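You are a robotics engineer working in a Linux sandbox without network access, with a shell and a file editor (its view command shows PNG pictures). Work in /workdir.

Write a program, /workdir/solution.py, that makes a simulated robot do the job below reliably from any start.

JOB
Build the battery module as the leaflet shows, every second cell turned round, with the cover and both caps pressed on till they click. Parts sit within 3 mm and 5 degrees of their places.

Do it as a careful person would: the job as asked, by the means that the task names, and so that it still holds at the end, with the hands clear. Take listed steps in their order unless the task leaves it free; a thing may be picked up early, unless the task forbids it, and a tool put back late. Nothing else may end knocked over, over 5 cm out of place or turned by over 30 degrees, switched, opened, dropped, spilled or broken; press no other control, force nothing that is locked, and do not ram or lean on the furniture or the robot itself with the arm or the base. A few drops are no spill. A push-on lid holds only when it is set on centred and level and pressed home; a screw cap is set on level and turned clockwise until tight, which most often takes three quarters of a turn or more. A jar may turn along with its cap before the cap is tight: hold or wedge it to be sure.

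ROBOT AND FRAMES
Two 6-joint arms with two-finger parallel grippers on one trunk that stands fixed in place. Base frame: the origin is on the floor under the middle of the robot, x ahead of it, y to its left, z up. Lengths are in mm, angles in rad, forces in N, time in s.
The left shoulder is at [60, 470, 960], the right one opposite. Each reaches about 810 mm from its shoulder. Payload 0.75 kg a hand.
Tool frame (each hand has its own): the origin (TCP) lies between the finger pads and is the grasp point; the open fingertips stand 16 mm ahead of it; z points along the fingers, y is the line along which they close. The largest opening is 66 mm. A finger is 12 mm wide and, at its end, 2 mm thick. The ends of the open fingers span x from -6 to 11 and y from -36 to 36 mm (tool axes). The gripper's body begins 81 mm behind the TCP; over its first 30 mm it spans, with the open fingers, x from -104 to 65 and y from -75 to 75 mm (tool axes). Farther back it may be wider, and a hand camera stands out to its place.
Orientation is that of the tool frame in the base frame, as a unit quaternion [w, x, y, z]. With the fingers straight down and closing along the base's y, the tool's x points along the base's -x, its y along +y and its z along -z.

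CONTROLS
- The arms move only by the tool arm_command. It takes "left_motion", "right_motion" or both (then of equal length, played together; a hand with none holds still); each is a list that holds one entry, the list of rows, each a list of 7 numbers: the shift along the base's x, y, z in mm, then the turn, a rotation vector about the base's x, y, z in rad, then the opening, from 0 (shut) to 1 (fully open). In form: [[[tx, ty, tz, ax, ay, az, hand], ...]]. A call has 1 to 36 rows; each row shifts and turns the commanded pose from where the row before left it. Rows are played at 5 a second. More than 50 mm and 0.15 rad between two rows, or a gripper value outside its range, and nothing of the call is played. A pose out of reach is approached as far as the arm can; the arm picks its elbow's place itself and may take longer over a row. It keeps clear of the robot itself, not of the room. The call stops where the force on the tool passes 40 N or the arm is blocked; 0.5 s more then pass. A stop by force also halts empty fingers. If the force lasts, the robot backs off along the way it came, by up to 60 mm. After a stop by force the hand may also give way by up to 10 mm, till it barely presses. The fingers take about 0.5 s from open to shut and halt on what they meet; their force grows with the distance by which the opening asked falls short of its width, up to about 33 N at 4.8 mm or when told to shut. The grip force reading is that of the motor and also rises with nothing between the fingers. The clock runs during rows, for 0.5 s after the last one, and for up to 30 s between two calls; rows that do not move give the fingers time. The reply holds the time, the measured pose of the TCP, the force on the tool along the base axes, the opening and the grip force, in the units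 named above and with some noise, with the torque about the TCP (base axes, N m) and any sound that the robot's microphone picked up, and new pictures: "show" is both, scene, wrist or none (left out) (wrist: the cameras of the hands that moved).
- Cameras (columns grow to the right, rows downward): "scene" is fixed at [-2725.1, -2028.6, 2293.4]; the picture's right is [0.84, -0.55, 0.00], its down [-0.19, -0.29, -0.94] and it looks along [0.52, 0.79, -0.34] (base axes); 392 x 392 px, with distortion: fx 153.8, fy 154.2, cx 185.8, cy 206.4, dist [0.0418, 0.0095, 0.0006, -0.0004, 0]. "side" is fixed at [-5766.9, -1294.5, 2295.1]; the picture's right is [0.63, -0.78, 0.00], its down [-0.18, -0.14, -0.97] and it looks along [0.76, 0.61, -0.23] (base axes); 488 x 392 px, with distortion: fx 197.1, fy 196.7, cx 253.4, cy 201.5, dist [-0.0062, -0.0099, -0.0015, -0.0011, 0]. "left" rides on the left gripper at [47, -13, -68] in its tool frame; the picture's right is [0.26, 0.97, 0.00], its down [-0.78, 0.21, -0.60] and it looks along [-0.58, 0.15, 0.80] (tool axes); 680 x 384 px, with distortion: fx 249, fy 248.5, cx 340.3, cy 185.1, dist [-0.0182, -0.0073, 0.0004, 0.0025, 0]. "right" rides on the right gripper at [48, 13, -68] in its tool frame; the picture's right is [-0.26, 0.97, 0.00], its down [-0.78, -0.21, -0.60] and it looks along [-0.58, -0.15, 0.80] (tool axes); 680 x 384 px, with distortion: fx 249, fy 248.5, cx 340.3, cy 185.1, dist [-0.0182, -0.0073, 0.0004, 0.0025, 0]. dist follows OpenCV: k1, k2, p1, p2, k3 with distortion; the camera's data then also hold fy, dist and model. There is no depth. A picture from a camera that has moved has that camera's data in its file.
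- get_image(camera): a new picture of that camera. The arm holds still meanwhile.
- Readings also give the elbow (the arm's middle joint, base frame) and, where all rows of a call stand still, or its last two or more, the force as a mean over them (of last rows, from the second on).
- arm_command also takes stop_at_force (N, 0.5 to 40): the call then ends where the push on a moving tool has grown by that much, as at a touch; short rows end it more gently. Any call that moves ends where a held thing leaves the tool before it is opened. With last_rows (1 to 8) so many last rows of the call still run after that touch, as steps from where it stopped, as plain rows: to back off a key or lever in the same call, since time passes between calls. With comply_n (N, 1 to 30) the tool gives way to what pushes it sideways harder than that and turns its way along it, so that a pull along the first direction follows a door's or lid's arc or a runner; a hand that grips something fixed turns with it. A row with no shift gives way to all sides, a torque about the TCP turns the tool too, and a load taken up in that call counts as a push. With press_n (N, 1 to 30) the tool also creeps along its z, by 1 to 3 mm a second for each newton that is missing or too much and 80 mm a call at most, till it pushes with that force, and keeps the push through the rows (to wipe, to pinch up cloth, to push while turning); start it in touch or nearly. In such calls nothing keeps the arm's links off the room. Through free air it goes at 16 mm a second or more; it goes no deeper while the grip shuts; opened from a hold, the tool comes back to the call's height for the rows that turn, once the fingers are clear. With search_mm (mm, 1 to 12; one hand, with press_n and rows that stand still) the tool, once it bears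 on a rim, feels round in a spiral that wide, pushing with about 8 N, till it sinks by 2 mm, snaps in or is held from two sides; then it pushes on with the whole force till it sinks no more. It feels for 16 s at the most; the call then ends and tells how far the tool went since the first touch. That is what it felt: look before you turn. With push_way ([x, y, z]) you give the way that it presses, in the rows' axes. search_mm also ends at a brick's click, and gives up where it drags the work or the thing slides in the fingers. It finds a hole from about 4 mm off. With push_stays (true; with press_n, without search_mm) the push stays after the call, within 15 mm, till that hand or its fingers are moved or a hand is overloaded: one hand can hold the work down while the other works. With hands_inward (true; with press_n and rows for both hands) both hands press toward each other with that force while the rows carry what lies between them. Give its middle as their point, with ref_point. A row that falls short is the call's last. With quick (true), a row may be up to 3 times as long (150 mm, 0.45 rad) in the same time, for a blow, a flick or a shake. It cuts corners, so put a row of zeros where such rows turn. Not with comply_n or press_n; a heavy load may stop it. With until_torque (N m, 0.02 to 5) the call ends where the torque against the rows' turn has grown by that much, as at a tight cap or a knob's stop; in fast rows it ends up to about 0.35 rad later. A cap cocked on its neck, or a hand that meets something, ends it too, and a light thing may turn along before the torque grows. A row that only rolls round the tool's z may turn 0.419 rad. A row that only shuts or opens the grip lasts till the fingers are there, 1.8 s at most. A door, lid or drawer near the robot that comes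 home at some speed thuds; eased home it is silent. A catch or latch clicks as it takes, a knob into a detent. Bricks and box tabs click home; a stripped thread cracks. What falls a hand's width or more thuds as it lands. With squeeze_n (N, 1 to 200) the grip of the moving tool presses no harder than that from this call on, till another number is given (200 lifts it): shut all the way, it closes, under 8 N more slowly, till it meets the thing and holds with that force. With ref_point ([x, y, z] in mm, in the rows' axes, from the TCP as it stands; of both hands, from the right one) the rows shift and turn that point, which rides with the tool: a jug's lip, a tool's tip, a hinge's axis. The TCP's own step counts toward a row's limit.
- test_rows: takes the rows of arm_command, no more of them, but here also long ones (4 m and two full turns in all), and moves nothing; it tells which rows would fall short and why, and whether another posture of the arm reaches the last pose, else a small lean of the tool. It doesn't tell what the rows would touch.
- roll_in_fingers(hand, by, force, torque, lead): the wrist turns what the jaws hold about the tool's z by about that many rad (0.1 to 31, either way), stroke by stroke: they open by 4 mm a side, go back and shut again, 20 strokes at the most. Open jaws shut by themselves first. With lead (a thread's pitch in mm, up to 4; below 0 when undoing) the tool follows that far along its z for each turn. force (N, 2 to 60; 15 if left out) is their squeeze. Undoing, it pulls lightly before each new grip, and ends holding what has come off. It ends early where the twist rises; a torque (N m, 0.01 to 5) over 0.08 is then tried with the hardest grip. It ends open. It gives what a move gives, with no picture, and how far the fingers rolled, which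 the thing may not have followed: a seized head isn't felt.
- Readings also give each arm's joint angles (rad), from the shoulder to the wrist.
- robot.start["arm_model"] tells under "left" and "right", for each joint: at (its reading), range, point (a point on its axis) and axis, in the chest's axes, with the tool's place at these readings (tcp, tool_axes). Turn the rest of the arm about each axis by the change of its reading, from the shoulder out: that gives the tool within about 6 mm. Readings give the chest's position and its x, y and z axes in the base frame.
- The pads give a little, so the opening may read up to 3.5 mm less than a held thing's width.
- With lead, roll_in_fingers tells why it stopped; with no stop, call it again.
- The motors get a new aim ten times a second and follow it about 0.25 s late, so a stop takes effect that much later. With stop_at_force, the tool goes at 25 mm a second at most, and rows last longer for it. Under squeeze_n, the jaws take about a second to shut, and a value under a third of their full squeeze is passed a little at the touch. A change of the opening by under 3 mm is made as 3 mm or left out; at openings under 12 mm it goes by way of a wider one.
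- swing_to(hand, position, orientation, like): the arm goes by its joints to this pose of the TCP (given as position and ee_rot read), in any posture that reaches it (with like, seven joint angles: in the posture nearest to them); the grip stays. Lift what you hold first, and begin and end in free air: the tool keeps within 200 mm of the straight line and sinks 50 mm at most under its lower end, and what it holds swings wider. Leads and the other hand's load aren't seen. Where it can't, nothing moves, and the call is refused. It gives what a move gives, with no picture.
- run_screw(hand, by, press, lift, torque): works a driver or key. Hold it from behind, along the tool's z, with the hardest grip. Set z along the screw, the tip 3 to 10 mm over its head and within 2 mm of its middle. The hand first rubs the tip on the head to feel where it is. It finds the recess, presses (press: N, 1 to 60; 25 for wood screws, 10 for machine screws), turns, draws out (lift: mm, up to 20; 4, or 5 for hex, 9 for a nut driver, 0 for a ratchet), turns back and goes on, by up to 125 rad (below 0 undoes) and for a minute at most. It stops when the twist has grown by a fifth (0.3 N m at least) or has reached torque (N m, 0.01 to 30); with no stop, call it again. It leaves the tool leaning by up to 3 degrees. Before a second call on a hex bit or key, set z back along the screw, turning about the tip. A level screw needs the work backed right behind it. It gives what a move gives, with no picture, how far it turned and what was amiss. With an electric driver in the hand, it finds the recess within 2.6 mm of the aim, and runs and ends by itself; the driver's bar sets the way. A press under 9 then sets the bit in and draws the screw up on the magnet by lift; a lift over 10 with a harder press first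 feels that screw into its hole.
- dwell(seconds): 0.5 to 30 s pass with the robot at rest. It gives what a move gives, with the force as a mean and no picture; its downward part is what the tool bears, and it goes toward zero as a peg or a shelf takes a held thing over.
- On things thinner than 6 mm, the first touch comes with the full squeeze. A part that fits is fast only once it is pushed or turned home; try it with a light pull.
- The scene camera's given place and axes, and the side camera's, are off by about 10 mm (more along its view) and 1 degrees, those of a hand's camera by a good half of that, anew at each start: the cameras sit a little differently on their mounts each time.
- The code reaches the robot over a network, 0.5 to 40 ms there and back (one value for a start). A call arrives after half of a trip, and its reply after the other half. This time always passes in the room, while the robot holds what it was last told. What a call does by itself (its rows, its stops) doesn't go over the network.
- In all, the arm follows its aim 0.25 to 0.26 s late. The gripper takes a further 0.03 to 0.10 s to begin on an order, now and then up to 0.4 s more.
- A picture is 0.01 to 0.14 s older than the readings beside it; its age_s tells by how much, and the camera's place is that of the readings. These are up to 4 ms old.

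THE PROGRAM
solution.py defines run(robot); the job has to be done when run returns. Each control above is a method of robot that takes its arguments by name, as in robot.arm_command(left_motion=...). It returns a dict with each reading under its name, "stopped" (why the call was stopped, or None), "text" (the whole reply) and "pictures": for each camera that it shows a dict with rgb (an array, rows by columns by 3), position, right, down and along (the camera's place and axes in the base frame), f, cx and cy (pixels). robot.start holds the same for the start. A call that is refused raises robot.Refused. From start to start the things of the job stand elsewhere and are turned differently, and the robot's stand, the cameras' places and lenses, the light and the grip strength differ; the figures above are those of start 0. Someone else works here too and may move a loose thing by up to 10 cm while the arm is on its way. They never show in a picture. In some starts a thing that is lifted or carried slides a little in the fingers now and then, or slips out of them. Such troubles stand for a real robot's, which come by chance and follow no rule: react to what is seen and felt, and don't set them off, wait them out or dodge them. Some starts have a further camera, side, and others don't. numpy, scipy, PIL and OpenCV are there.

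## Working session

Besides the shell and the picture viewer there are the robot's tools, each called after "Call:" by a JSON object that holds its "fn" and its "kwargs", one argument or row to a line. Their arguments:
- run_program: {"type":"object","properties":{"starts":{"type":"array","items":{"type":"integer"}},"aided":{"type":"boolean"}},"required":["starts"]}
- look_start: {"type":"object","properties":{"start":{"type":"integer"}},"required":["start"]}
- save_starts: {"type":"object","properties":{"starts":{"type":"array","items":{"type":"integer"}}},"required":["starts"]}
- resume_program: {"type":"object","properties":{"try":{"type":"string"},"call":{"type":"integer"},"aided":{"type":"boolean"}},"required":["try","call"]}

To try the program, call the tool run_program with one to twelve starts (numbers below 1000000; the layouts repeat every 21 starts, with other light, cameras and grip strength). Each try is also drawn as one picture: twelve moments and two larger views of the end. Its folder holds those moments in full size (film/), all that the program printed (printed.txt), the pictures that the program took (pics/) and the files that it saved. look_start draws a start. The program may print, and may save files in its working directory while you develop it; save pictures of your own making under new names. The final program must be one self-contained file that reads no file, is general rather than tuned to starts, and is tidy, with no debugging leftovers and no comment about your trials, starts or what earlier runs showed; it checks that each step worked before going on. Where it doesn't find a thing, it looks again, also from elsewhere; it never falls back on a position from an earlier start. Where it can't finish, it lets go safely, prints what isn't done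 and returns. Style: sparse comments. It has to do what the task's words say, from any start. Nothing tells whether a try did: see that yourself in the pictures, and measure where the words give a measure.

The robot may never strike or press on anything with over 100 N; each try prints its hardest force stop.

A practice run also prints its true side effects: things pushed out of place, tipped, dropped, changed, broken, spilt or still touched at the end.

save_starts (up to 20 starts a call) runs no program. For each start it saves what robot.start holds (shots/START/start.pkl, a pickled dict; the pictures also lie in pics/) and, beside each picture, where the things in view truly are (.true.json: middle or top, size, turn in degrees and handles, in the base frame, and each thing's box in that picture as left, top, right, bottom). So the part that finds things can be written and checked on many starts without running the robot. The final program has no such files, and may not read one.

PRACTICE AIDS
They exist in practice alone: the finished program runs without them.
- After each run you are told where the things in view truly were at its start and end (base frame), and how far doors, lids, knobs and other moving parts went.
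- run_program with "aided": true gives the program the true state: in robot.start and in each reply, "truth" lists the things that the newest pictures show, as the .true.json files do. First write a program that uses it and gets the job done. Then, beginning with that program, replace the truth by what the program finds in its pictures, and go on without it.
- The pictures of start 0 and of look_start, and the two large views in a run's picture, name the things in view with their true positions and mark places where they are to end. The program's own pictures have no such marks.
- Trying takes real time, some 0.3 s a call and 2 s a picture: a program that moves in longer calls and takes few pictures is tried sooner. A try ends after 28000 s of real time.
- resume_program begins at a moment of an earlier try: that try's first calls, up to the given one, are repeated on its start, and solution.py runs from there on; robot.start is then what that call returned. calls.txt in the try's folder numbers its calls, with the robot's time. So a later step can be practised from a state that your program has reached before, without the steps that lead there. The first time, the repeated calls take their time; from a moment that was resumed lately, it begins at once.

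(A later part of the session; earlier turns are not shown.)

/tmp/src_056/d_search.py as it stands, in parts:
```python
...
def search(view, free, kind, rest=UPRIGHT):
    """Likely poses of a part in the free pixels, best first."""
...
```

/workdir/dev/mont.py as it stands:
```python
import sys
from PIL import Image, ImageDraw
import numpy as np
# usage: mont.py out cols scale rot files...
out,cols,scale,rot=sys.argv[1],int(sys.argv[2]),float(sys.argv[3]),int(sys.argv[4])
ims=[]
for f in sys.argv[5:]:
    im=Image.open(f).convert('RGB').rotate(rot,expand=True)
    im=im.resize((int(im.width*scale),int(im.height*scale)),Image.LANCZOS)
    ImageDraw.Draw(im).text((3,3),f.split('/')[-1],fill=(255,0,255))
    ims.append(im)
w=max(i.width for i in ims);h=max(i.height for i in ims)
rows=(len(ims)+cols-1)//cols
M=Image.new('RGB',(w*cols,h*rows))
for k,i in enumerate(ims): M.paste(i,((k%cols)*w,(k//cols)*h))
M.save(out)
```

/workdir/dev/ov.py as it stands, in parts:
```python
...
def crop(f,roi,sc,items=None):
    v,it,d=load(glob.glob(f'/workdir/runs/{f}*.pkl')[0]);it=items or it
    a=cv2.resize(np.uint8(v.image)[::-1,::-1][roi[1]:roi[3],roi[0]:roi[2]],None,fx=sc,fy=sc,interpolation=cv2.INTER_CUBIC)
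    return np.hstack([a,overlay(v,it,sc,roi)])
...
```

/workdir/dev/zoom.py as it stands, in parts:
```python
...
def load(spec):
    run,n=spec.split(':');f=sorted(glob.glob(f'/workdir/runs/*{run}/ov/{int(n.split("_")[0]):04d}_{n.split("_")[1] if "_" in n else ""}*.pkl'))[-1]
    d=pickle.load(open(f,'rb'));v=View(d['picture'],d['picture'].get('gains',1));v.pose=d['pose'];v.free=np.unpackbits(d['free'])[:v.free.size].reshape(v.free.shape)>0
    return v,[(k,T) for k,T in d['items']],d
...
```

Call:
{"fn": "run_program", "kwargs": {
  "starts": [3024,3025,3026,3027,3028,3034,3040,3042]
}}

```text
start 3024: the program ran to its end; ended at 1432 s after 482 calls; force stops 0; side effects: none; picture: runs/059_start3024/film.png
truly, at the start (base frame, mm): slim prismatic cell middle [449.0, -65.0, 795.0], turned -32.0 degrees; slim prismatic cell middle [677.0, 109.0, 795.0], turned -117.0 degrees; slim prismatic cell middle [436.0, 177.0, 795.0], turned -96.0 degrees; slim prismatic cell middle [605.0, 213.0, 795.0], turned -159.0 degrees; cell separator middle [592.0, -257.0, 792.0], turned -115.0 degrees; push-on link middle [524.0, -452.0, 748.0], turned 65.0 degrees; cell separator middle [566.0, -311.0, 792.0], turned -115.0 degrees; push-on link middle [518.0, -602.0, 748.0], turned -163.0 degrees; cell separator middle [540.0, -366.0, 792.0], turned -115.0 degrees; push-on link middle [305.0, -344.0, 748.0], turned -25.0 degrees; module cover middle [780.0, -486.0, 765.0], turned 38.0 degrees; black terminal cap middle [532.0, 250.0, 751.0], turned 69.0 degrees; red terminal cap middle [567.0, 347.0, 751.0], turned -137.0 degrees; module case middle [555.0, -100.0, 798.0], turned -90.0 degrees; separator stand middle [566.0, -311.0, 755.0],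 turned -115.0 degrees
truly, at the end (base frame, mm): slim prismatic cell middle [554.0, -51.0, 808.0], turned -90.0 degrees; slim prismatic cell middle [554.0, -117.0, 808.0], turned -90.0 degrees; slim prismatic cell middle [554.0, -84.0, 808.0], turned 90.0 degrees; cell separator middle [555.0, -69.0, 819.0], turned -90.0 degrees; cell separator middle [555.0, -100.0, 819.0], turned -90.0 degrees; module cover middle [554.0, -101.0, 866.0], turned -90.0 degrees; black terminal cap middle [525.0, -51.0, 878.0], turned 99.0 degrees; red terminal cap middle [524.0, -150.0, 878.0], turned 163.0 degrees; separator stand middle [565.0, -313.0, 755.0], turned -116.0 degrees
The battery module is built.

start 3025: the program ran to its end; ended at 1649 s after 549 calls; force stops 1, the hardest at 40 N; side effects: none; picture: runs/059_start3025/film.png
truly, at the start (base frame, mm): slim prismatic cell middle [448.0, -62.0, 795.0], turned 31.0 degrees; slim prismatic cell middle [513.0, 94.0, 795.0], turned 57.0 degrees; slim prismatic cell middle [610.0, 181.0, 795.0], turned 83.0 degrees; slim prismatic cell middle [394.0, 146.0, 795.0], turned -175.0 degrees; cell separator middle [480.0, -228.0, 792.0], turned -93.0 degrees; push-on link middle [727.0, -321.0, 748.0], turned 35.0 degrees; cell separator middle [477.0, -288.0, 792.0], turned -93.0 degrees; push-on link middle [567.0, -427.0, 748.0], turned 78.0 degrees; cell separator middle [474.0, -348.0, 792.0], turned -93.0 degrees; push-on link middle [632.0, -469.0, 748.0], turned 59.0 degrees; module cover middle [698.0, -186.0, 765.0], turned 82.0 degrees; module case middle [555.0, -100.0, 798.0], turned -90.0 degrees; separator stand middle [477.0, -288.0, 755.0], turned -93.0 degrees
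truly, at the end (base frame, mm): slim prismatic cell middle [554.0, -50.0, 808.0], turned -90.0 degrees; slim prismatic cell middle [554.0, -84.0, 808.0], turned 90.0 degrees; slim prismatic cell middle [555.0, -117.0, 808.0], turned -90.0 degrees; cell separator middle [554.0, -66.0, 819.0], turned -90.0 degrees; cell separator middle [555.0, -100.0, 819.0], turned -90.0 degrees; module cover middle [554.0, -100.0, 866.0], turned -90.0 degrees; red terminal cap middle [525.0, -149.0, 878.0], turned 94.0 degrees; separator stand middle [477.0, -287.0, 755.0], turned -93.0 degrees
The battery module is built.

start 3026: the program ran to its end; ended at 1299 s after 417 calls; force stops 0; side effects: none; picture: runs/059_start3026/film.png
truly, at the start (base frame, mm): slim prismatic cell middle [291.0, -44.0, 795.0], turned -170.0 degrees; slim prismatic cell middle [414.0, 171.0, 795.0], turned 43.0 degrees; slim prismatic cell middle [615.0, 115.0, 795.0], turned -75.0 degrees; slim prismatic cell middle [495.0, 346.0, 795.0], turned 4.0 degrees; cell separator middle [399.0, -161.0, 792.0], turned -77.0 degrees; push-on link middle [591.0, -476.0, 748.0], turned 100.0 degrees; cell separator middle [412.0, -219.0, 792.0], turned -77.0 degrees; push-on link middle [314.0, -385.0, 748.0], turned -85.0 degrees; cell separator middle [425.0, -278.0, 792.0], turned -77.0 degrees; push-on link middle [380.0, -383.0, 748.0], turned -127.0 degrees; module cover middle [580.0, -231.0, 765.0], turned -55.0 degrees; black terminal cap middle [468.0, 482.0, 751.0], turned -20.0 degrees; red terminal cap middle [676.0, 283.0, 751.0], turned -38.0 degrees; separator stand middle [412.0, -219.0, 755.0], turned -77.0 degrees; module case middle [455.0, 0.0, 798.0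], turned -90.0 degrees
truly, at the end (base frame, mm): slim prismatic cell middle [454.0, -17.0, 808.0], turned -90.0 degrees; slim prismatic cell middle [454.0, -50.0, 808.0], turned 90.0 degrees; module cover middle [454.0, 0.0, 866.0], turned -90.0 degrees; black terminal cap middle [424.0, 50.0, 878.0], turned -110.0 degrees; red terminal cap middle [424.0, -49.0, 878.0], turned -98.0 degrees; separator stand middle [412.0, -220.0, 755.0], turned -78.0 degrees
The battery module is built.

start 3027: the program ran to its end; ended at 1426 s after 484 calls; force stops 0; side effects: none; picture: runs/059_start3027/film.png
truly, at the start (base frame, mm): slim prismatic cell middle [704.0, -183.0, 795.0], turned 41.0 degrees; slim prismatic cell middle [595.0, 159.0, 795.0], turned -161.0 degrees; slim prismatic cell middle [491.0, 113.0, 795.0], turned -170.0 degrees; slim prismatic cell middle [435.0, 243.0, 795.0], turned 31.0 degrees; cell separator middle [540.0, -314.0, 792.0], turned -80.0 degrees; push-on link middle [518.0, -537.0, 748.0], turned -90.0 degrees; cell separator middle [551.0, -373.0, 792.0], turned -80.0 degrees; push-on link middle [386.0, -331.0, 748.0], turned 18.0 degrees; cell separator middle [561.0, -432.0, 792.0], turned -80.0 degrees; push-on link middle [433.0, -460.0, 748.0], turned 56.0 degrees; module cover middle [760.0, -400.0, 765.0], turned -133.0 degrees; black terminal cap middle [524.0, 362.0, 751.0], turned 180.0 degrees; red terminal cap middle [560.0, 423.0, 751.0], turned 134.0 degrees; module case middle [555.0, -100.0, 798.0], turned -90.0 degrees; separator stand middle [551.0, -373.0, 755.0], turned -80.0 degrees
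truly, at the end (base frame, mm): slim prismatic cell middle [555.0, -150.0, 808.0], turned 90.0 degrees; slim prismatic cell middle [554.0, -84.0, 808.0], turned 90.0 degrees; slim prismatic cell middle [555.0, -117.0, 808.0], turned -90.0 degrees; slim prismatic cell middle [554.0, -51.0, 808.0], turned -90.0 degrees; cell separator middle [556.0, -68.0, 819.0], turned -90.0 degrees; cell separator middle [555.0, -134.0, 819.0], turned -90.0 degrees; cell separator middle [556.0, -100.0, 819.0], turned -90.0 degrees; module cover middle [555.0, -100.0, 866.0], turned -90.0 degrees; black terminal cap middle [524.0, -51.0, 878.0], turned 41.0 degrees; red terminal cap middle [525.0, -150.0, 878.0], turned 103.0 degrees; separator stand middle [551.0, -373.0, 755.0], turned -80.0 degrees
The battery module is built.

start 3028: the program ran to its end; ended at 1461 s after 465 calls; force stops 0; side effects: none; picture: runs/059_start3028/film.png
truly, at the start (base frame, mm): slim prismatic cell middle [349.0, -73.0, 795.0], turned 22.0 degrees; slim prismatic cell middle [560.0, 134.0, 795.0], turned -2.0 degrees; slim prismatic cell middle [362.0, 105.0, 795.0], turned 27.0 degrees; slim prismatic cell middle [480.0, 248.0, 795.0], turned -3.0 degrees; cell separator middle [448.0, -280.0, 792.0], turned -83.0 degrees; push-on link middle [742.0, -471.0, 748.0], turned 155.0 degrees; cell separator middle [455.0, -339.0, 792.0], turned -83.0 degrees; push-on link middle [411.0, -167.0, 748.0], turned 173.0 degrees; cell separator middle [463.0, -399.0, 792.0], turned -83.0 degrees; push-on link middle [664.0, -485.0, 748.0], turned -168.0 degrees; module cover middle [644.0, -346.0, 765.0], turned 101.0 degrees; black terminal cap middle [416.0,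 285.0, 751.0], turned 76.0 degrees; red terminal cap middle [470.0, 380.0, 751.0], turned 176.0 degrees; separator stand middle [455.0, -339.0, 755.0], turned -83.0 degrees; module case middle [505.0, -100.0, 798.0], turned -90.0 degrees
truly, at the end (base frame, mm): slim prismatic cell middle [504.0, -50.0, 808.0], turned -90.0 degrees; slim prismatic cell middle [505.0, -83.0, 808.0], turned 90.0 degrees; slim prismatic cell middle [505.0, -116.0, 808.0], turned -90.0 degrees; slim prismatic cell middle [504.0, -150.0, 808.0], turned 90.0 degrees; cell separator middle [506.0, -99.0, 819.0], turned -90.0 degrees; cell separator middle [505.0, -132.0, 819.0], turned -90.0 degrees; module cover middle [505.0, -100.0, 866.0], turned -90.0 degrees; black terminal cap middle [475.0, -50.0, 878.0], turned -72.0 degrees; red terminal cap middle [475.0, -149.0, 878.0], turned 25.0 degrees; separator stand middle [455.0, -340.0, 755.0], turned -83.0 degrees
The battery module is built.

start 3034: the program ran to its end; ended at 1610 s after 497 calls; force stops 1, the hardest at 40 N; side effects: none; picture: runs/059_start3034/film.png
truly, at the start (base frame, mm): slim prismatic cell middle [501.0, 123.0, 795.0], turned -8.0 degrees; slim prismatic cell middle [621.0, 133.0, 795.0], turned -9.0 degrees; slim prismatic cell middle [625.0, 215.0, 795.0], turned -91.0 degrees; slim prismatic cell middle [465.0, 274.0, 795.0], turned 53.0 degrees; cell separator middle [533.0, -227.0, 792.0], turned -99.0 degrees; push-on link middle [502.0, -35.0, 748.0], turned 71.0 degrees; cell separator middle [524.0, -287.0, 792.0], turned -99.0 degrees; push-on link middle [656.0, -172.0, 748.0], turned -142.0 degrees; cell separator middle [514.0, -346.0, 792.0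], turned -99.0 degrees; push-on link middle [545.0, -443.0, 748.0], turned 177.0 degrees; module cover middle [754.0, -366.0, 765.0], turned 158.0 degrees; red terminal cap middle [478.0, 361.0, 751.0], turned -82.0 degrees; separator stand middle [524.0, -287.0, 755.0], turned -99.0 degrees; module case middle [605.0, -50.0, 798.0], turned -90.0 degrees
truly, at the end (base frame, mm): slim prismatic cell middle [605.0, -66.0, 808.0], turned -90.0 degrees; slim prismatic cell middle [604.0, -100.0, 808.0], turned 90.0 degrees; slim prismatic cell middle [605.0, -33.0, 808.0], turned 90.0 degrees; slim prismatic cell middle [605.0, 0.0, 808.0], turned -90.0 degrees; cell separator middle [606.0, -18.0, 819.0], turned -90.0 degrees; cell separator middle [605.0, -50.0, 819.0], turned -89.0 degrees; cell separator middle [603.0, -84.0, 819.0], turned -90.0 degrees; module cover middle [604.0, -50.0, 866.0], turned -90.0 degrees; black terminal cap middle [574.0, 0.0, 878.0], turned -153.0 degrees; red terminal cap middle [575.0, -99.0, 878.0], turned 106.0 degrees; separator stand middle [523.0, -290.0, 755.0], turned -100.0 degrees
The battery module is built.

start 3040: the program ran to its end; ended at 1666 s after 533 calls; force stops 0; side effects: none; picture: runs/059_start3040/film.png
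truly, at the start (base frame, mm): slim prismatic cell middle [440.0, -217.0, 795.0], turned 42.0 degrees; slim prismatic cell middle [689.0, 106.0, 795.0], turned -46.0 degrees; slim prismatic cell middle [460.0, 203.0, 795.0], turned 5.0 degrees; slim prismatic cell middle [510.0, 411.0, 795.0], turned -66.0 degrees; cell separator middle [612.0, -187.0, 792.0], turned -119.0 degrees; push-on link middle [414.0, -311.0, 748.0], turned -136.0 degrees; cell separator middle [582.0, -239.0, 792.0], turned -119.0 degrees; push-on link middle [503.0, -426.0, 748.0], turned -82.0 degrees; cell separator middle [553.0, -291.0, 792.0], turned -119.0 degrees; module cover middle [774.0, -341.0, 765.0], turned 160.0 degrees; black terminal cap middle [528.0, 288.0, 751.0], turned -136.0 degrees; module case middle [555.0, 0.0, 798.0], turned -90.0 degrees
truly, at the end (base frame, mm): slim prismatic cell middle [554.0, -17.0, 808.0], turned -90.0 degrees; slim prismatic cell middle [554.0, -50.0, 808.0], turned 90.0 degrees; slim prismatic cell middle [554.0, 17.0, 808.0], turned 90.0 degrees; slim prismatic cell middle [554.0, 50.0, 808.0], turned -90.0 degrees; cell separator middle [554.0, -1.0, 819.0], turned -90.0 degrees; cell separator middle [555.0, -34.0, 819.0], turned -90.0 degrees; module cover middle [554.0, 0.0, 866.0], turned -90.0 degrees; black terminal cap middle [524.0, 49.0, 878.0], turned -77.0 degrees; red terminal cap middle [525.0, -50.0, 878.0], turned -146.0 degrees
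The battery module is built.

start 3042: the program ran to its end; ended at 1497 s after 491 calls; force stops 0; side effects: none; picture: runs/059_start3042/film.png
truly, at the start (base frame, mm): slim prismatic cell middle [618.0, 193.0, 795.0], turned 120.0 degrees; slim prismatic cell middle [449.0, 180.0, 795.0], turned -137.0 degrees; slim prismatic cell middle [720.0, 323.0, 795.0], turned -29.0 degrees; slim prismatic cell middle [509.0, 360.0, 795.0], turned -11.0 degrees; cell separator middle [487.0, -156.0, 792.0], turned -83.0 degrees; push-on link middle [398.0, -298.0, 748.0], turned 176.0 degrees; cell separator middle [494.0, -215.0, 792.0], turned -83.0 degrees; push-on link middle [609.0, -145.0, 748.0], turned 149.0 degrees; cell separator middle [502.0, -275.0, 792.0], turned -83.0 degrees; push-on link middle [349.0, -382.0, 748.0], turned 152.0 degrees; module cover middle [655.0, -313.0, 765.0], turned 94.0 degrees; black terminal cap middle [434.0, 530.0, 751.0], turned 168.0 degrees; separator stand middle [494.0, -215.0, 755.0], turned -83.0 degrees; module case middle [555.0, 0.0, 798.0], turned -90.0 degrees
truly, at the end (base frame, mm): slim prismatic cell middle [554.0, 16.0, 808.0], turned 90.0 degrees; slim prismatic cell middle [555.0, -17.0, 808.0], turned -90.0 degrees; slim prismatic cell middle [554.0, -50.0, 808.0], turned 90.0 degrees; slim prismatic cell middle [554.0, 49.0, 808.0], turned -90.0 degrees; cell separator middle [555.0, 0.0, 819.0], turned -90.0 degrees; cell separator middle [555.0, -33.0, 819.0], turned -90.0 degrees; module cover middle [554.0, 0.0, 866.0], turned -90.0 degrees; black terminal cap middle [525.0, 49.0, 878.0], turned -132.0 degrees; red terminal cap middle [524.0, -50.0, 878.0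], turned 137.0 degrees; separator stand middle [494.0, -214.0, 755.0], turned -83.0 degrees
The battery module is built.
```

```bash
cd /workdir; cmp solution.py /tmp/final_056.py && echo same; for r in runs/059_start3025 runs/059_start3034; do grep -v -E "s (arm_command|get_image|swing_to|dwell|test_rows)$" $r/calls.txt | head -5; done; cat runs/059_start3025/pics/$(ls runs/059_start3025/pics | grep json | tail -1); cat dev/sol_peek.py; grep -n "^def \|^class \|    def " solution.py | sed -n '150,260p' | cut -c1-110
```

```text
same
{"position": [523.8, -164.6, 1005.7], "right": [-0.543, -0.8325, -0.1105], "down": [-0.8388, 0.5316, 0.117], "along": [-0.0387, 0.1562, -0.987], "f": 249.0, "cx": 340.3, "cy": 185.1, "fy": 248.5, "dist": [-0.0182, -0.0073, 0.0004, 0.0025, 0], "model": "radial", "age_s": 0.035}import numpy as np
def run(robot):
    s=robot.start
    print(s['clock'],{k:s[k] for k in s if k.endswith(('position','width','force','ee_rot','angles')) and k.startswith('left')},s.get('stopped'))
    print([l for l in s.get('text','').split('\n') if not l.startswith(('left','right','chest','clock'))])
    r=robot.get_image(camera='left')
    for t in r.get('truth',[]):
        if 'cap' in t['name'] or 'cover' in t['name']: print(t['name'],t['centre'],t['tilt'])
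1612:def drags(world, thing):
1632:def within_reach(arm, T):
1640:def postures(arm, poses):
1647:def straight(arm, A, B, weight=0.0, step=6.0):
1658:def crossings(arm, a, b, direct):
1675:def route(world, arm, start, goal, held, width, without=()):
1683:    def sound(path):
1706:def retreat(world, arm, start, held, without=(), enough=np.inf):
1712:    def clear(path):
1738:def viewpoints(world, arm, point, distances, without=()):
1769:class Step:
1775:    def __init__(self, name, kind, x, y, z, yaw, lifts=(0,), leans=(0,), on=()):
1779:    def place(self, world):
1782:    def seat(self, world):
1789:    def goals(self, world):
1795:    def offset(self, world):
1804:def leaflet_steps():
1832:class Held:
1835:    def __init__(self, kind, pose, width, firm):
1840:def posture(arm, x, y, z, heading, tilt):
1845:class Job:
1846:    def __init__(self, robot):
1853:    def travel(self, arm, q, look=False, without=()):
1860:    def move(self, arm, q, look=False, without=()):
1866:    def glide(self, arm, legs, speed, **options):
1872:    def park(self, arm):
1875:    def shift(self, arm, T, speed=12, **options):
1878:    def see(self, arm):
1884:    def survey(self):
1895:    def look_at(self, point, distances, earlier=(), without=()):
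1905:    def hunt(self, kind, looks=14):
1927:    def lose(self, kind, pose):
1940:    def shunned(self, arm, thing):
1947:    def hover(self, arm, T):
1955:    def fetch(self, step):
1988:    def coax(self, thing):
2003:    def grasp(self, plan, held, hover):
2050:    def refind(self, arm, view, thing):
2059:    def confirm(self, thing):
2065:    def lift(self, arm, skew):
2073:    def tip(self, arm, poses):
2083:    def draw_in(self, arm):
2091:    def check_grip(self, arm, firm=0.25, guesses=()):
2098:        def fit(pose, spread, reaches=(24, 12, 6, 3, 3)):
2128:    def unload(self, arm, step):
2155:    def headroom(self, arm):
2161:    def put_away(self, arm):
2177:    def set_down(self, arm, place):
2188:    def stand(self, arm, spread):
2199:    def release(self, arm, spare):
2203:    def loosen(self):
2209:    def expect(self, step, pose):
2215:    def pass_gate(self, arm, goal, gate):
2246:    def insert(self, arm, step, plan):
2272:    def clicked(self):
2275:    def press(self, step):
2311:    def inspect(self, step):
2323:    def locate(self, step):
2339:    def finish(self, step):
2362:    def recover(self, step):
2380:    def find(self, step):
2386:    def achieve(self, step):
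2405:    def leave(self):
2423:def run(robot):
```

```bash
cd /workdir; cat > dev/t_links.py <<'E'
import sys,glob,json,re
import numpy as np,cv2
from PIL import Image,ImageDraw
CASE={0:(555,-100),1:(555,-100),2:(455,0),3:(555,-100),4:(505,-100),5:(555,-100),6:(505,-50),7:(455,-200),8:(505,-50),9:(555,-150),10:(605,-50),11:(555,-150),12:(505,-50),13:(455,-100),14:(505,-250),15:(455,-50),16:(555,0),17:(505,0),18:(555,0),19:(555,-100),20:(555,-100)}
def proj(c,P):
    d=np.atleast_2d(P)-c['position']; z=d@c['along']
    return np.c_[c['cx']+c['f']*(d@c['right'])/z,c['cy']+c['fy']*(d@c['down'])/z],z
mode,out=sys.argv[1:3]; tiles=[]
for r in sys.argv[3:]:
    s=int(re.search(r'start(\d+)',r).group(1)); x,y=CASE[s%21]
    best=None
    files=sorted(glob.glob(r+'/pics/*_left.png')+glob.glob(r+'/pics/*_right.png'),key=lambda f:int(f.split('/')[-1].split('_')[0]))
    for k,f in enumerate(files):
        c=json.load(open(f[:-3]+'json'))
        P=np.array([(x+30,y+33,858),(x-30,y,858),(x+30,y-33,858)] if mode=='link' else [(x-30,y+49.5,885),(x-30,y-49.5,885)],float)
        uv,z=proj(c,P)
        if z.min()<40 or z.max()>330 or (uv<10).any() or (uv>(670,374)).any(): continue
        im=np.array(Image.open(f).convert('RGB')); h=cv2.cvtColor(im,cv2.COLOR_RGB2HSV).astype(int)
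        def frac(m,i,mm):
            R=int(mm*249/z[i]); u,v=uv[i].astype(int); return m[max(v-R,0):v+R,max(u-R,0):u+R].mean()
        if mode=='link':
            m=(h[...,0]>5)&(h[...,0]<19)&(h[...,1]>110)&(h[...,2]>90)
            sc=min(frac(m,i,18) for i in range(3)); ok=sc>0.1
        else:
            red=((h[...,0]<6)|(h[...,0]>172))&(h[...,1]>120)
            sc=frac(red,1,22); dark=frac(h[...,2]<80,0,22); ok=sc>0.12 and dark<0.6 and k>len(files)-8
        if ok: best=(f,uv.mean(0),z.mean())
    if best is None: print(s,'none'); continue
    f,c,z=best; R=int(85*249/z)
    t=Image.open(f).convert('RGB').crop((int(c[0])-R,int(c[1])-R,int(c[0])+R,int(c[1])+R)).resize((300,300),Image.LANCZOS)
    ImageDraw.Draw(t).text((3,3),f"{s} {f.split('/')[-1]}",fill=(255,0,255)); tiles.append(t)
cols=6 if len(tiles)>12 else 4
M=Image.new('RGB',(300*cols,300*((len(tiles)+cols-1)//cols)))
for k,t in enumerate(tiles): M.paste(t,(k%cols*300,k//cols*300))
M.save(out)
E
python3 dev/t_links.py link /tmp/links.png runs/05[789]_start*; python3 dev/t_links.py cap /tmp/caps.png runs/058_start3022 runs/059_start3025
```

```text
3025 none
3022 none
```

View /tmp/links.png

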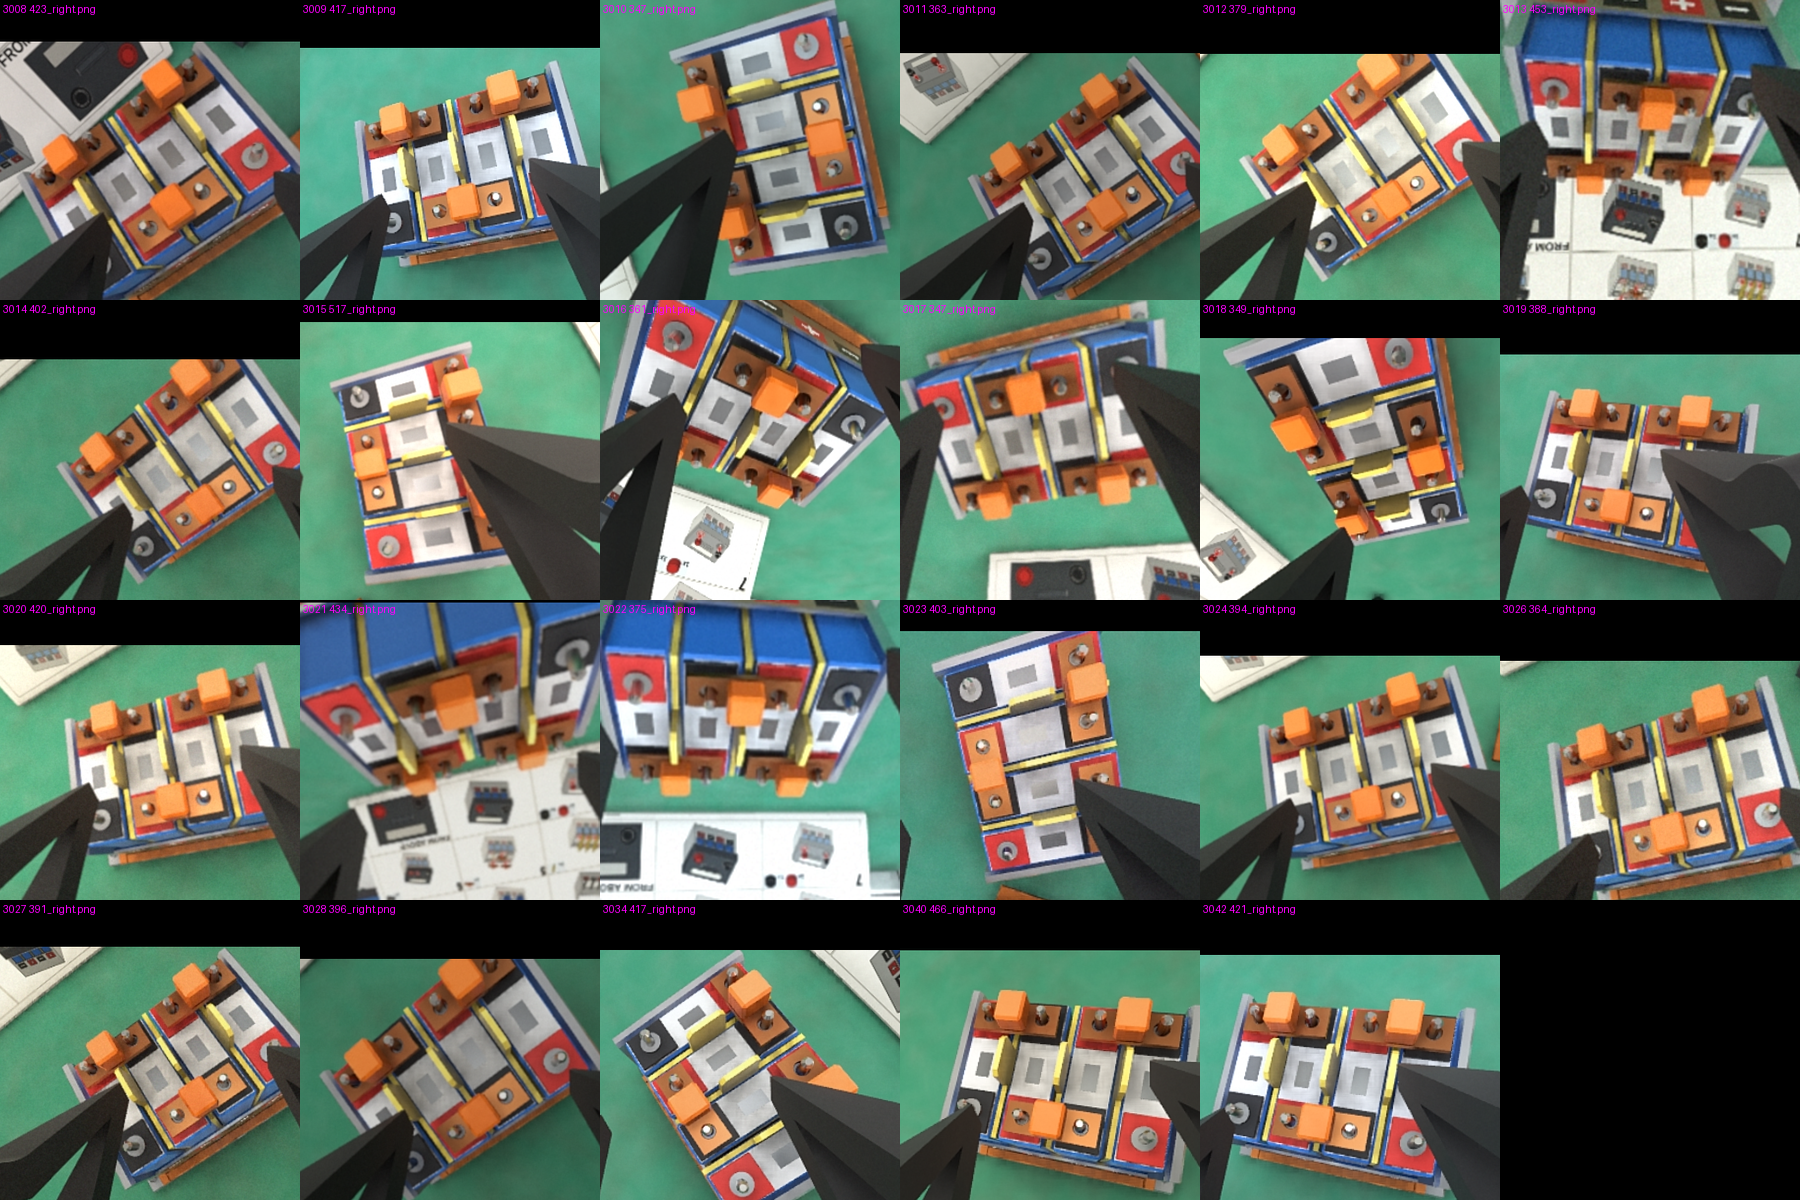

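View /tmp/caps.png

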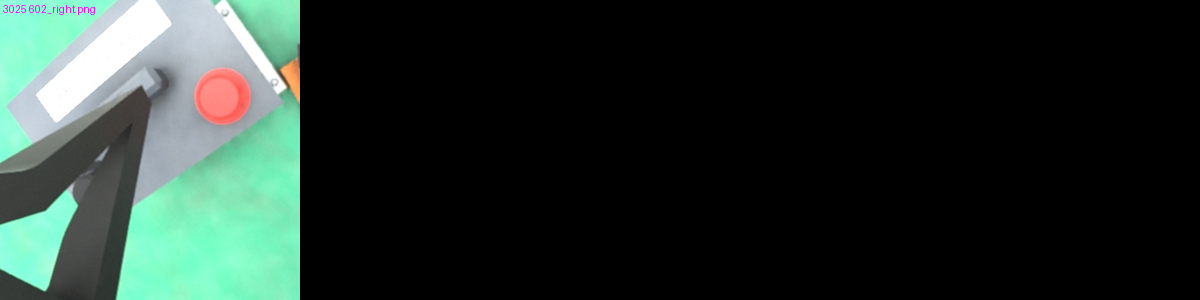

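```bash
cd /workdir; a=$(ls runs/058_start3022/pics/*.png | tail -4); b=$(ls runs/059_start3025/pics/*.png | tail -4); python3 dev/mont.py /tmp/m2.png 3 0.75 0 $a $b; ls runs/059_start3025/pics/*.png | tail -40 | xargs -n1 basename | tr '\n' ' '; sed 's/h\[...,1\]>110/h[...,1]>70/; s/h\[...,0\]<19/h[...,0]<25/' dev/t_links.py > /tmp/t_links2.py; python3 /tmp/t_links2.py link /tmp/l2.png runs/059_start3025 runs/059_start3034
```

```text
378_right.png 387_right.png 390_right.png 394_right.png 399_right.png 401_right.png 408_right.png 418_right.png 422_right.png 430_right.png 432_right.png 439_right.png 442_right.png 450_right.png 452_right.png 460_right.png 463_right.png 471_right.png 474_right.png 477_right.png 483_right.png 486_right.png 489_right.png 494_right.png 496_right.png 508_right.png 523_right.png 528_left.png 533_left.png 535_left.png 541_left.png 553_right.png 558_left.png 565_left.png 567_left.png 576_right.png 581_right.png 582_right.png 589_right.png 602_right.png 
```

View /tmp/m2.png

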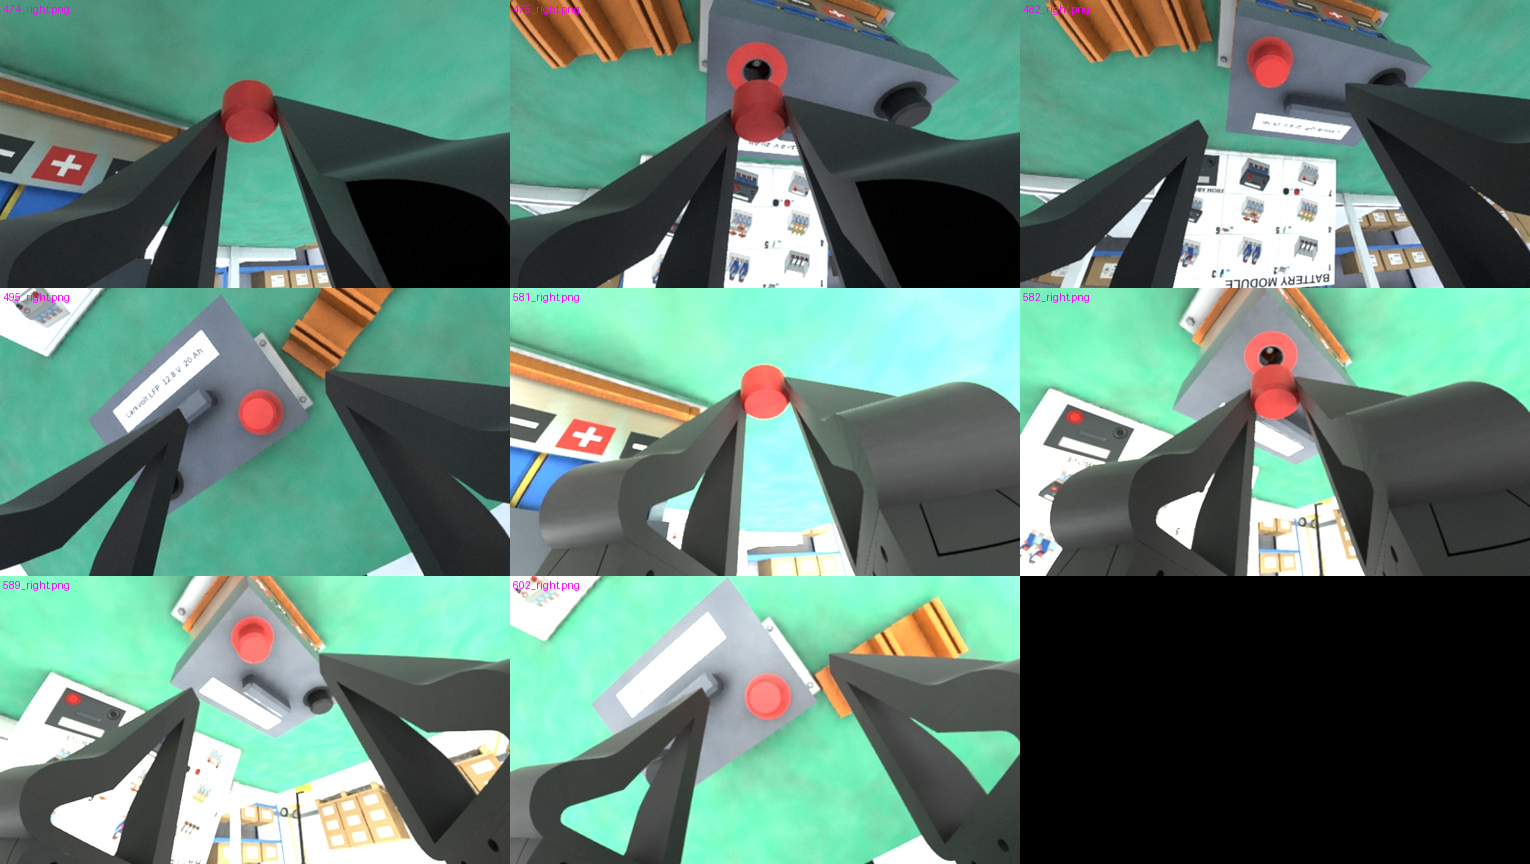

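View /tmp/l2.png

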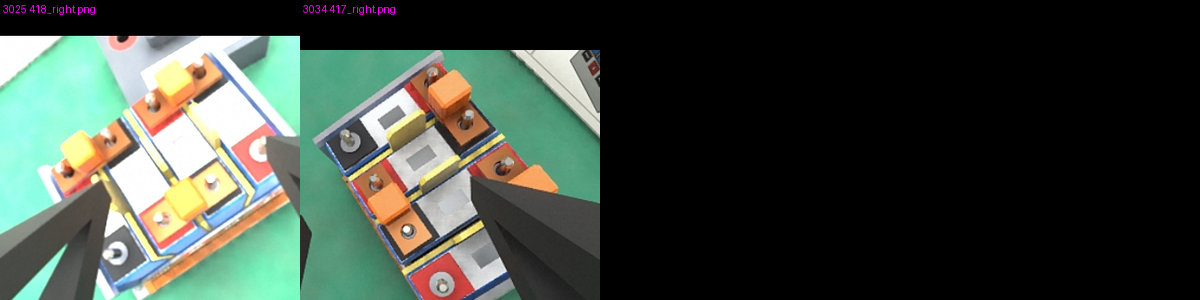

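```bash
cd /workdir; f=$(ls runs/059_start3025/pics/*.png | tail -33 | head -20); python3 dev/mont.py /tmp/m3.png 5 0.5 0 $f; cat > dev/t_calls.py <<'E'
import sys,collections
for r in sys.argv[1:]:
    L=[l.split() for l in open(r+'/calls.txt')]
    print(r.split('/')[-1],dict(collections.Counter(' '.join(l[3:]) for l in L)))
E
python3 dev/t_calls.py runs/059_start3025 runs/059_start3034 runs/057_start3015; sed -n 2339,2433p solution.py
```

```text
059_start3025 {'swing_to': 34, 'arm_command': 515}
059_start3034 {'swing_to': 21, 'arm_command': 476}
057_start3015 {'swing_to': 22, 'arm_command': 567}
    def finish(self, step):
        """Sees a part home. One that will not go home is left to be picked up again."""
        found = False
        for attempt in range(4):
            felt = (attempt > 0 or step.kind in CLICKING + ("link",)) and self.press(step)
            shown = self.inspect(step)
            if step.kind == "cell" and step.thing.favour < -8:
                found = True
                break
            step.done = felt or shown and step.kind not in CLICKING
            if step.done:
                return
            found = self.locate(step)
            distance, angle, proud = step.offset(self.world)
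            if found and (distance ** 2 - proud ** 2 > 3.5 ** 2 or angle > 0.15) or not found and attempt:
                break
        pose = step.thing.pose @ (HALF_TURN if step.thing.favour < -8 else frame())
        self.world.remove(step.thing)
        step.thing = None
        if found:
            self.world.add(Thing(step.kind, pose, IN_SEAT))
        self.lose(step.kind, pose)

    def recover(self, step):
        """Notes a setback, and where a part has left the fingers."""
        for arm in self.arms:
            held = arm.held
            if held and arm.holds():
                held.setbacks += 1
                held.touched |= arm.lost
                arm.anchor()
            elif held:
                T, arm.held = arm.tool() @ held.pose, None
                if norm((T - step.place(self.world))[:2, 3]) < 15:
                    self.expect(step, step.seat(self.world))
                else:
                    self.lose(held.kind, T)
            if not arm.held and room(arm, arm.q[None], hand_balls(arm.width), solids(self.world))[0] < 4:
                with suppress(Trouble):
                    self.shift(arm, shifted(arm.tool(), 35 * UP))

    def find(self, step):
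        """Makes sure that the case and a part for this step are found."""
        for kind in ("case", step.kind):
            if not any(thing.loose or kind == "case" for thing in self.world.all(kind)) and not self.hunt(kind):
                raise Stuck(f"no {kind} found")

    def achieve(self, step):
        for arm in self.arms:
            arm.snaps = 0
        for _ in range(ATTEMPTS):
            carrier = next((arm for arm in self.arms if arm.held), None)
            try:
                if carrier:
                    self.unload(carrier, step)
                elif step.thing:
                    self.finish(step)
                else:
                    self.find(step)
                    self.fetch(step)
            except Trouble as trouble:
                self.recover(step)
            if step.done:
                return
        raise Stuck(f"the {step.name} does not get into its place")

    def leave(self):
        """Lets go of what is still held, as low down as can be, and takes the hands away."""
        for arm in sorted(self.arms, key=lambda arm: arm is not self.active):
            if arm.held:
                with suppress(Trouble):
                    self.put_away(arm)
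            if arm.held:
                with suppress(Trouble):
                    self.shift(arm, shifted(arm.tool(), -self.headroom(arm) * UP), 4)
                self.release(arm, 8)
            for _ in range(3):
                with suppress(Trouble):
                    self.park(arm)
                    break
                with suppress(Trouble):
                    self.shift(arm, shifted(arm.tool(), 50 * UP))


def run(robot):
    job = Job(robot)
    try:
        job.survey()
        for step in job.steps:
            job.achieve(step)
    except (Stuck, Trouble, np.linalg.LinAlgError) as reason:
        print("Stopped:", reason)
    job.leave()
    undone = [step.name for step in job.steps if not step.done]
    print("Not done: " + ", ".join(undone) if undone else "The battery module is built.")
```

View /tmp/m3.png

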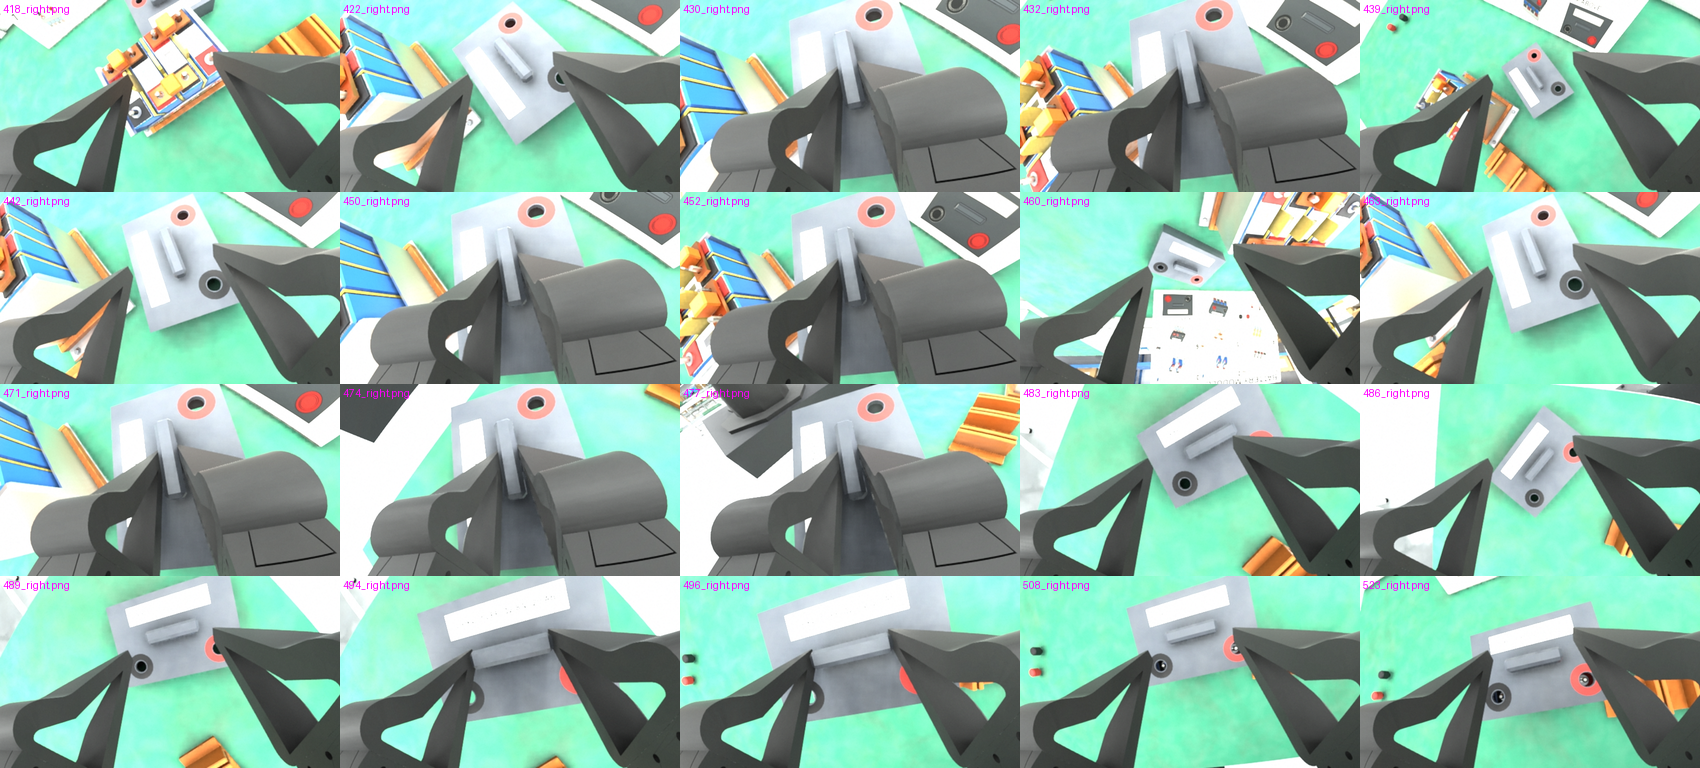

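```bash
cd /workdir; grep -n "^ATTEMPTS" solution.py; sed -n 2128,2176p solution.py; cp dev/sol_std.py solution.py; cat solution.py; cp /tmp/final_056.py dev/final_056.py
```

```text
    def unload(self, arm, step):
        held = arm.held
        if not held.firm:
            return self.stand(arm, ROUGHLY)
        if held.setbacks >= (5 if held.kind == "separator" else 3):
            return self.put_away(arm)
        if held.setbacks and underside(held.shape, arm.tool() @ held.pose) < 3:
            self.lift(arm, 0)
        skip = held.setbacks // 2
        for plan in itertools.chain(itertools.islice(self.planner.places(arm), skip, 12),
                                    itertools.islice(self.planner.places(arm), skip)):
            height, error = step.gates[0].height + 20 if plan.final else 15, arm.error(plan.goal, held.pose)
            if plan.final and norm(error[:2]) < 10 and error[2] < height - 10 and norm(error[3:]) < 0.2:
                arm.play([], look=True)
                return self.insert(arm, step, plan)
            above = postures(arm, shifted(plan.goal, height * UP)[None] @ inv(held.pose))[0]
            if route(self.world, arm, arm.q, above, held, arm.width) is not None:
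                self.travel(arm, above, look=True)
                return self.insert(arm, step, plan) if plan.final else self.set_down(arm, plan.goal)
            if arm.overload(arm.q, held.weight) > RESERVE:
                break
        if arm.overload(arm.q, held.weight) and retreat(self.world, arm, arm.q, held):
            return self.draw_in(arm)
        if held.setbacks < 2:
            raise Trouble(f"no way to place the {held.kind}")
        self.put_away(arm)

    def headroom(self, arm):
        """How far the hand can go straight down before it or its load meets something."""
        depths = np.arange(0, 300, 2.0)
        gaps = clearance(shifted(arm.tool(), -depths[:, None] * UP), hand_balls(arm.width, arm.held), solids(self.world))
        return depths[np.r_[gaps[1:] < min(gaps[0] - 0.5, 0), True].argmax()]

    def put_away(self, arm):
        """Sets the held part down on the table: right below if that is free, else at the nearest place in reach."""
        held, T = arm.held, arm.tool() @ arm.held.pose
        if underside(held.shape, T) - self.headroom(arm) < 5 and self.world.on_table(T[None, :2, 3])[0]:
            return self.stand(arm, ROUGHLY)
        places = np.vstack([staging_places(self.world, held.kind, rest, solids(self.world))
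                            for rest in {UPRIGHT, *LAYS.get(held.kind, [])}])
        above = arm.joints(shifted(places, 15 * UP) @ inv(held.pose))
        costs = strain(above) + 0.01 * norm((places - T)[:, :2, 3]) + 9 * norm((places - T)[:, 2, :3])
        for k in np.argsort(costs)[:20]:
            if route(self.world, arm, arm.q, above[k], held, arm.width) is not None:
                self.travel(arm, above[k], look=True)
                return self.set_down(arm, places[k])
        held.setbacks = 0
        raise Trouble(f"nowhere to put the {held.kind}")

import sys
sys.path.insert(0,'/workdir/dev')
from shim import *
def run(robot):
    job,S,resumed=begin(robot)
    try:
        if not resumed: job.survey()
        dbg('lacking',job.world.lacking(),[b[0][:3,3] for b in job.world.boards])
        for step in job.steps:
            if not step.done: job.achieve(step)
        job.leave()
        dbg('FINISHED');print('finished')
    except Exception: dbg(traceback.format_exc());print(traceback.format_exc()[-40:])
```

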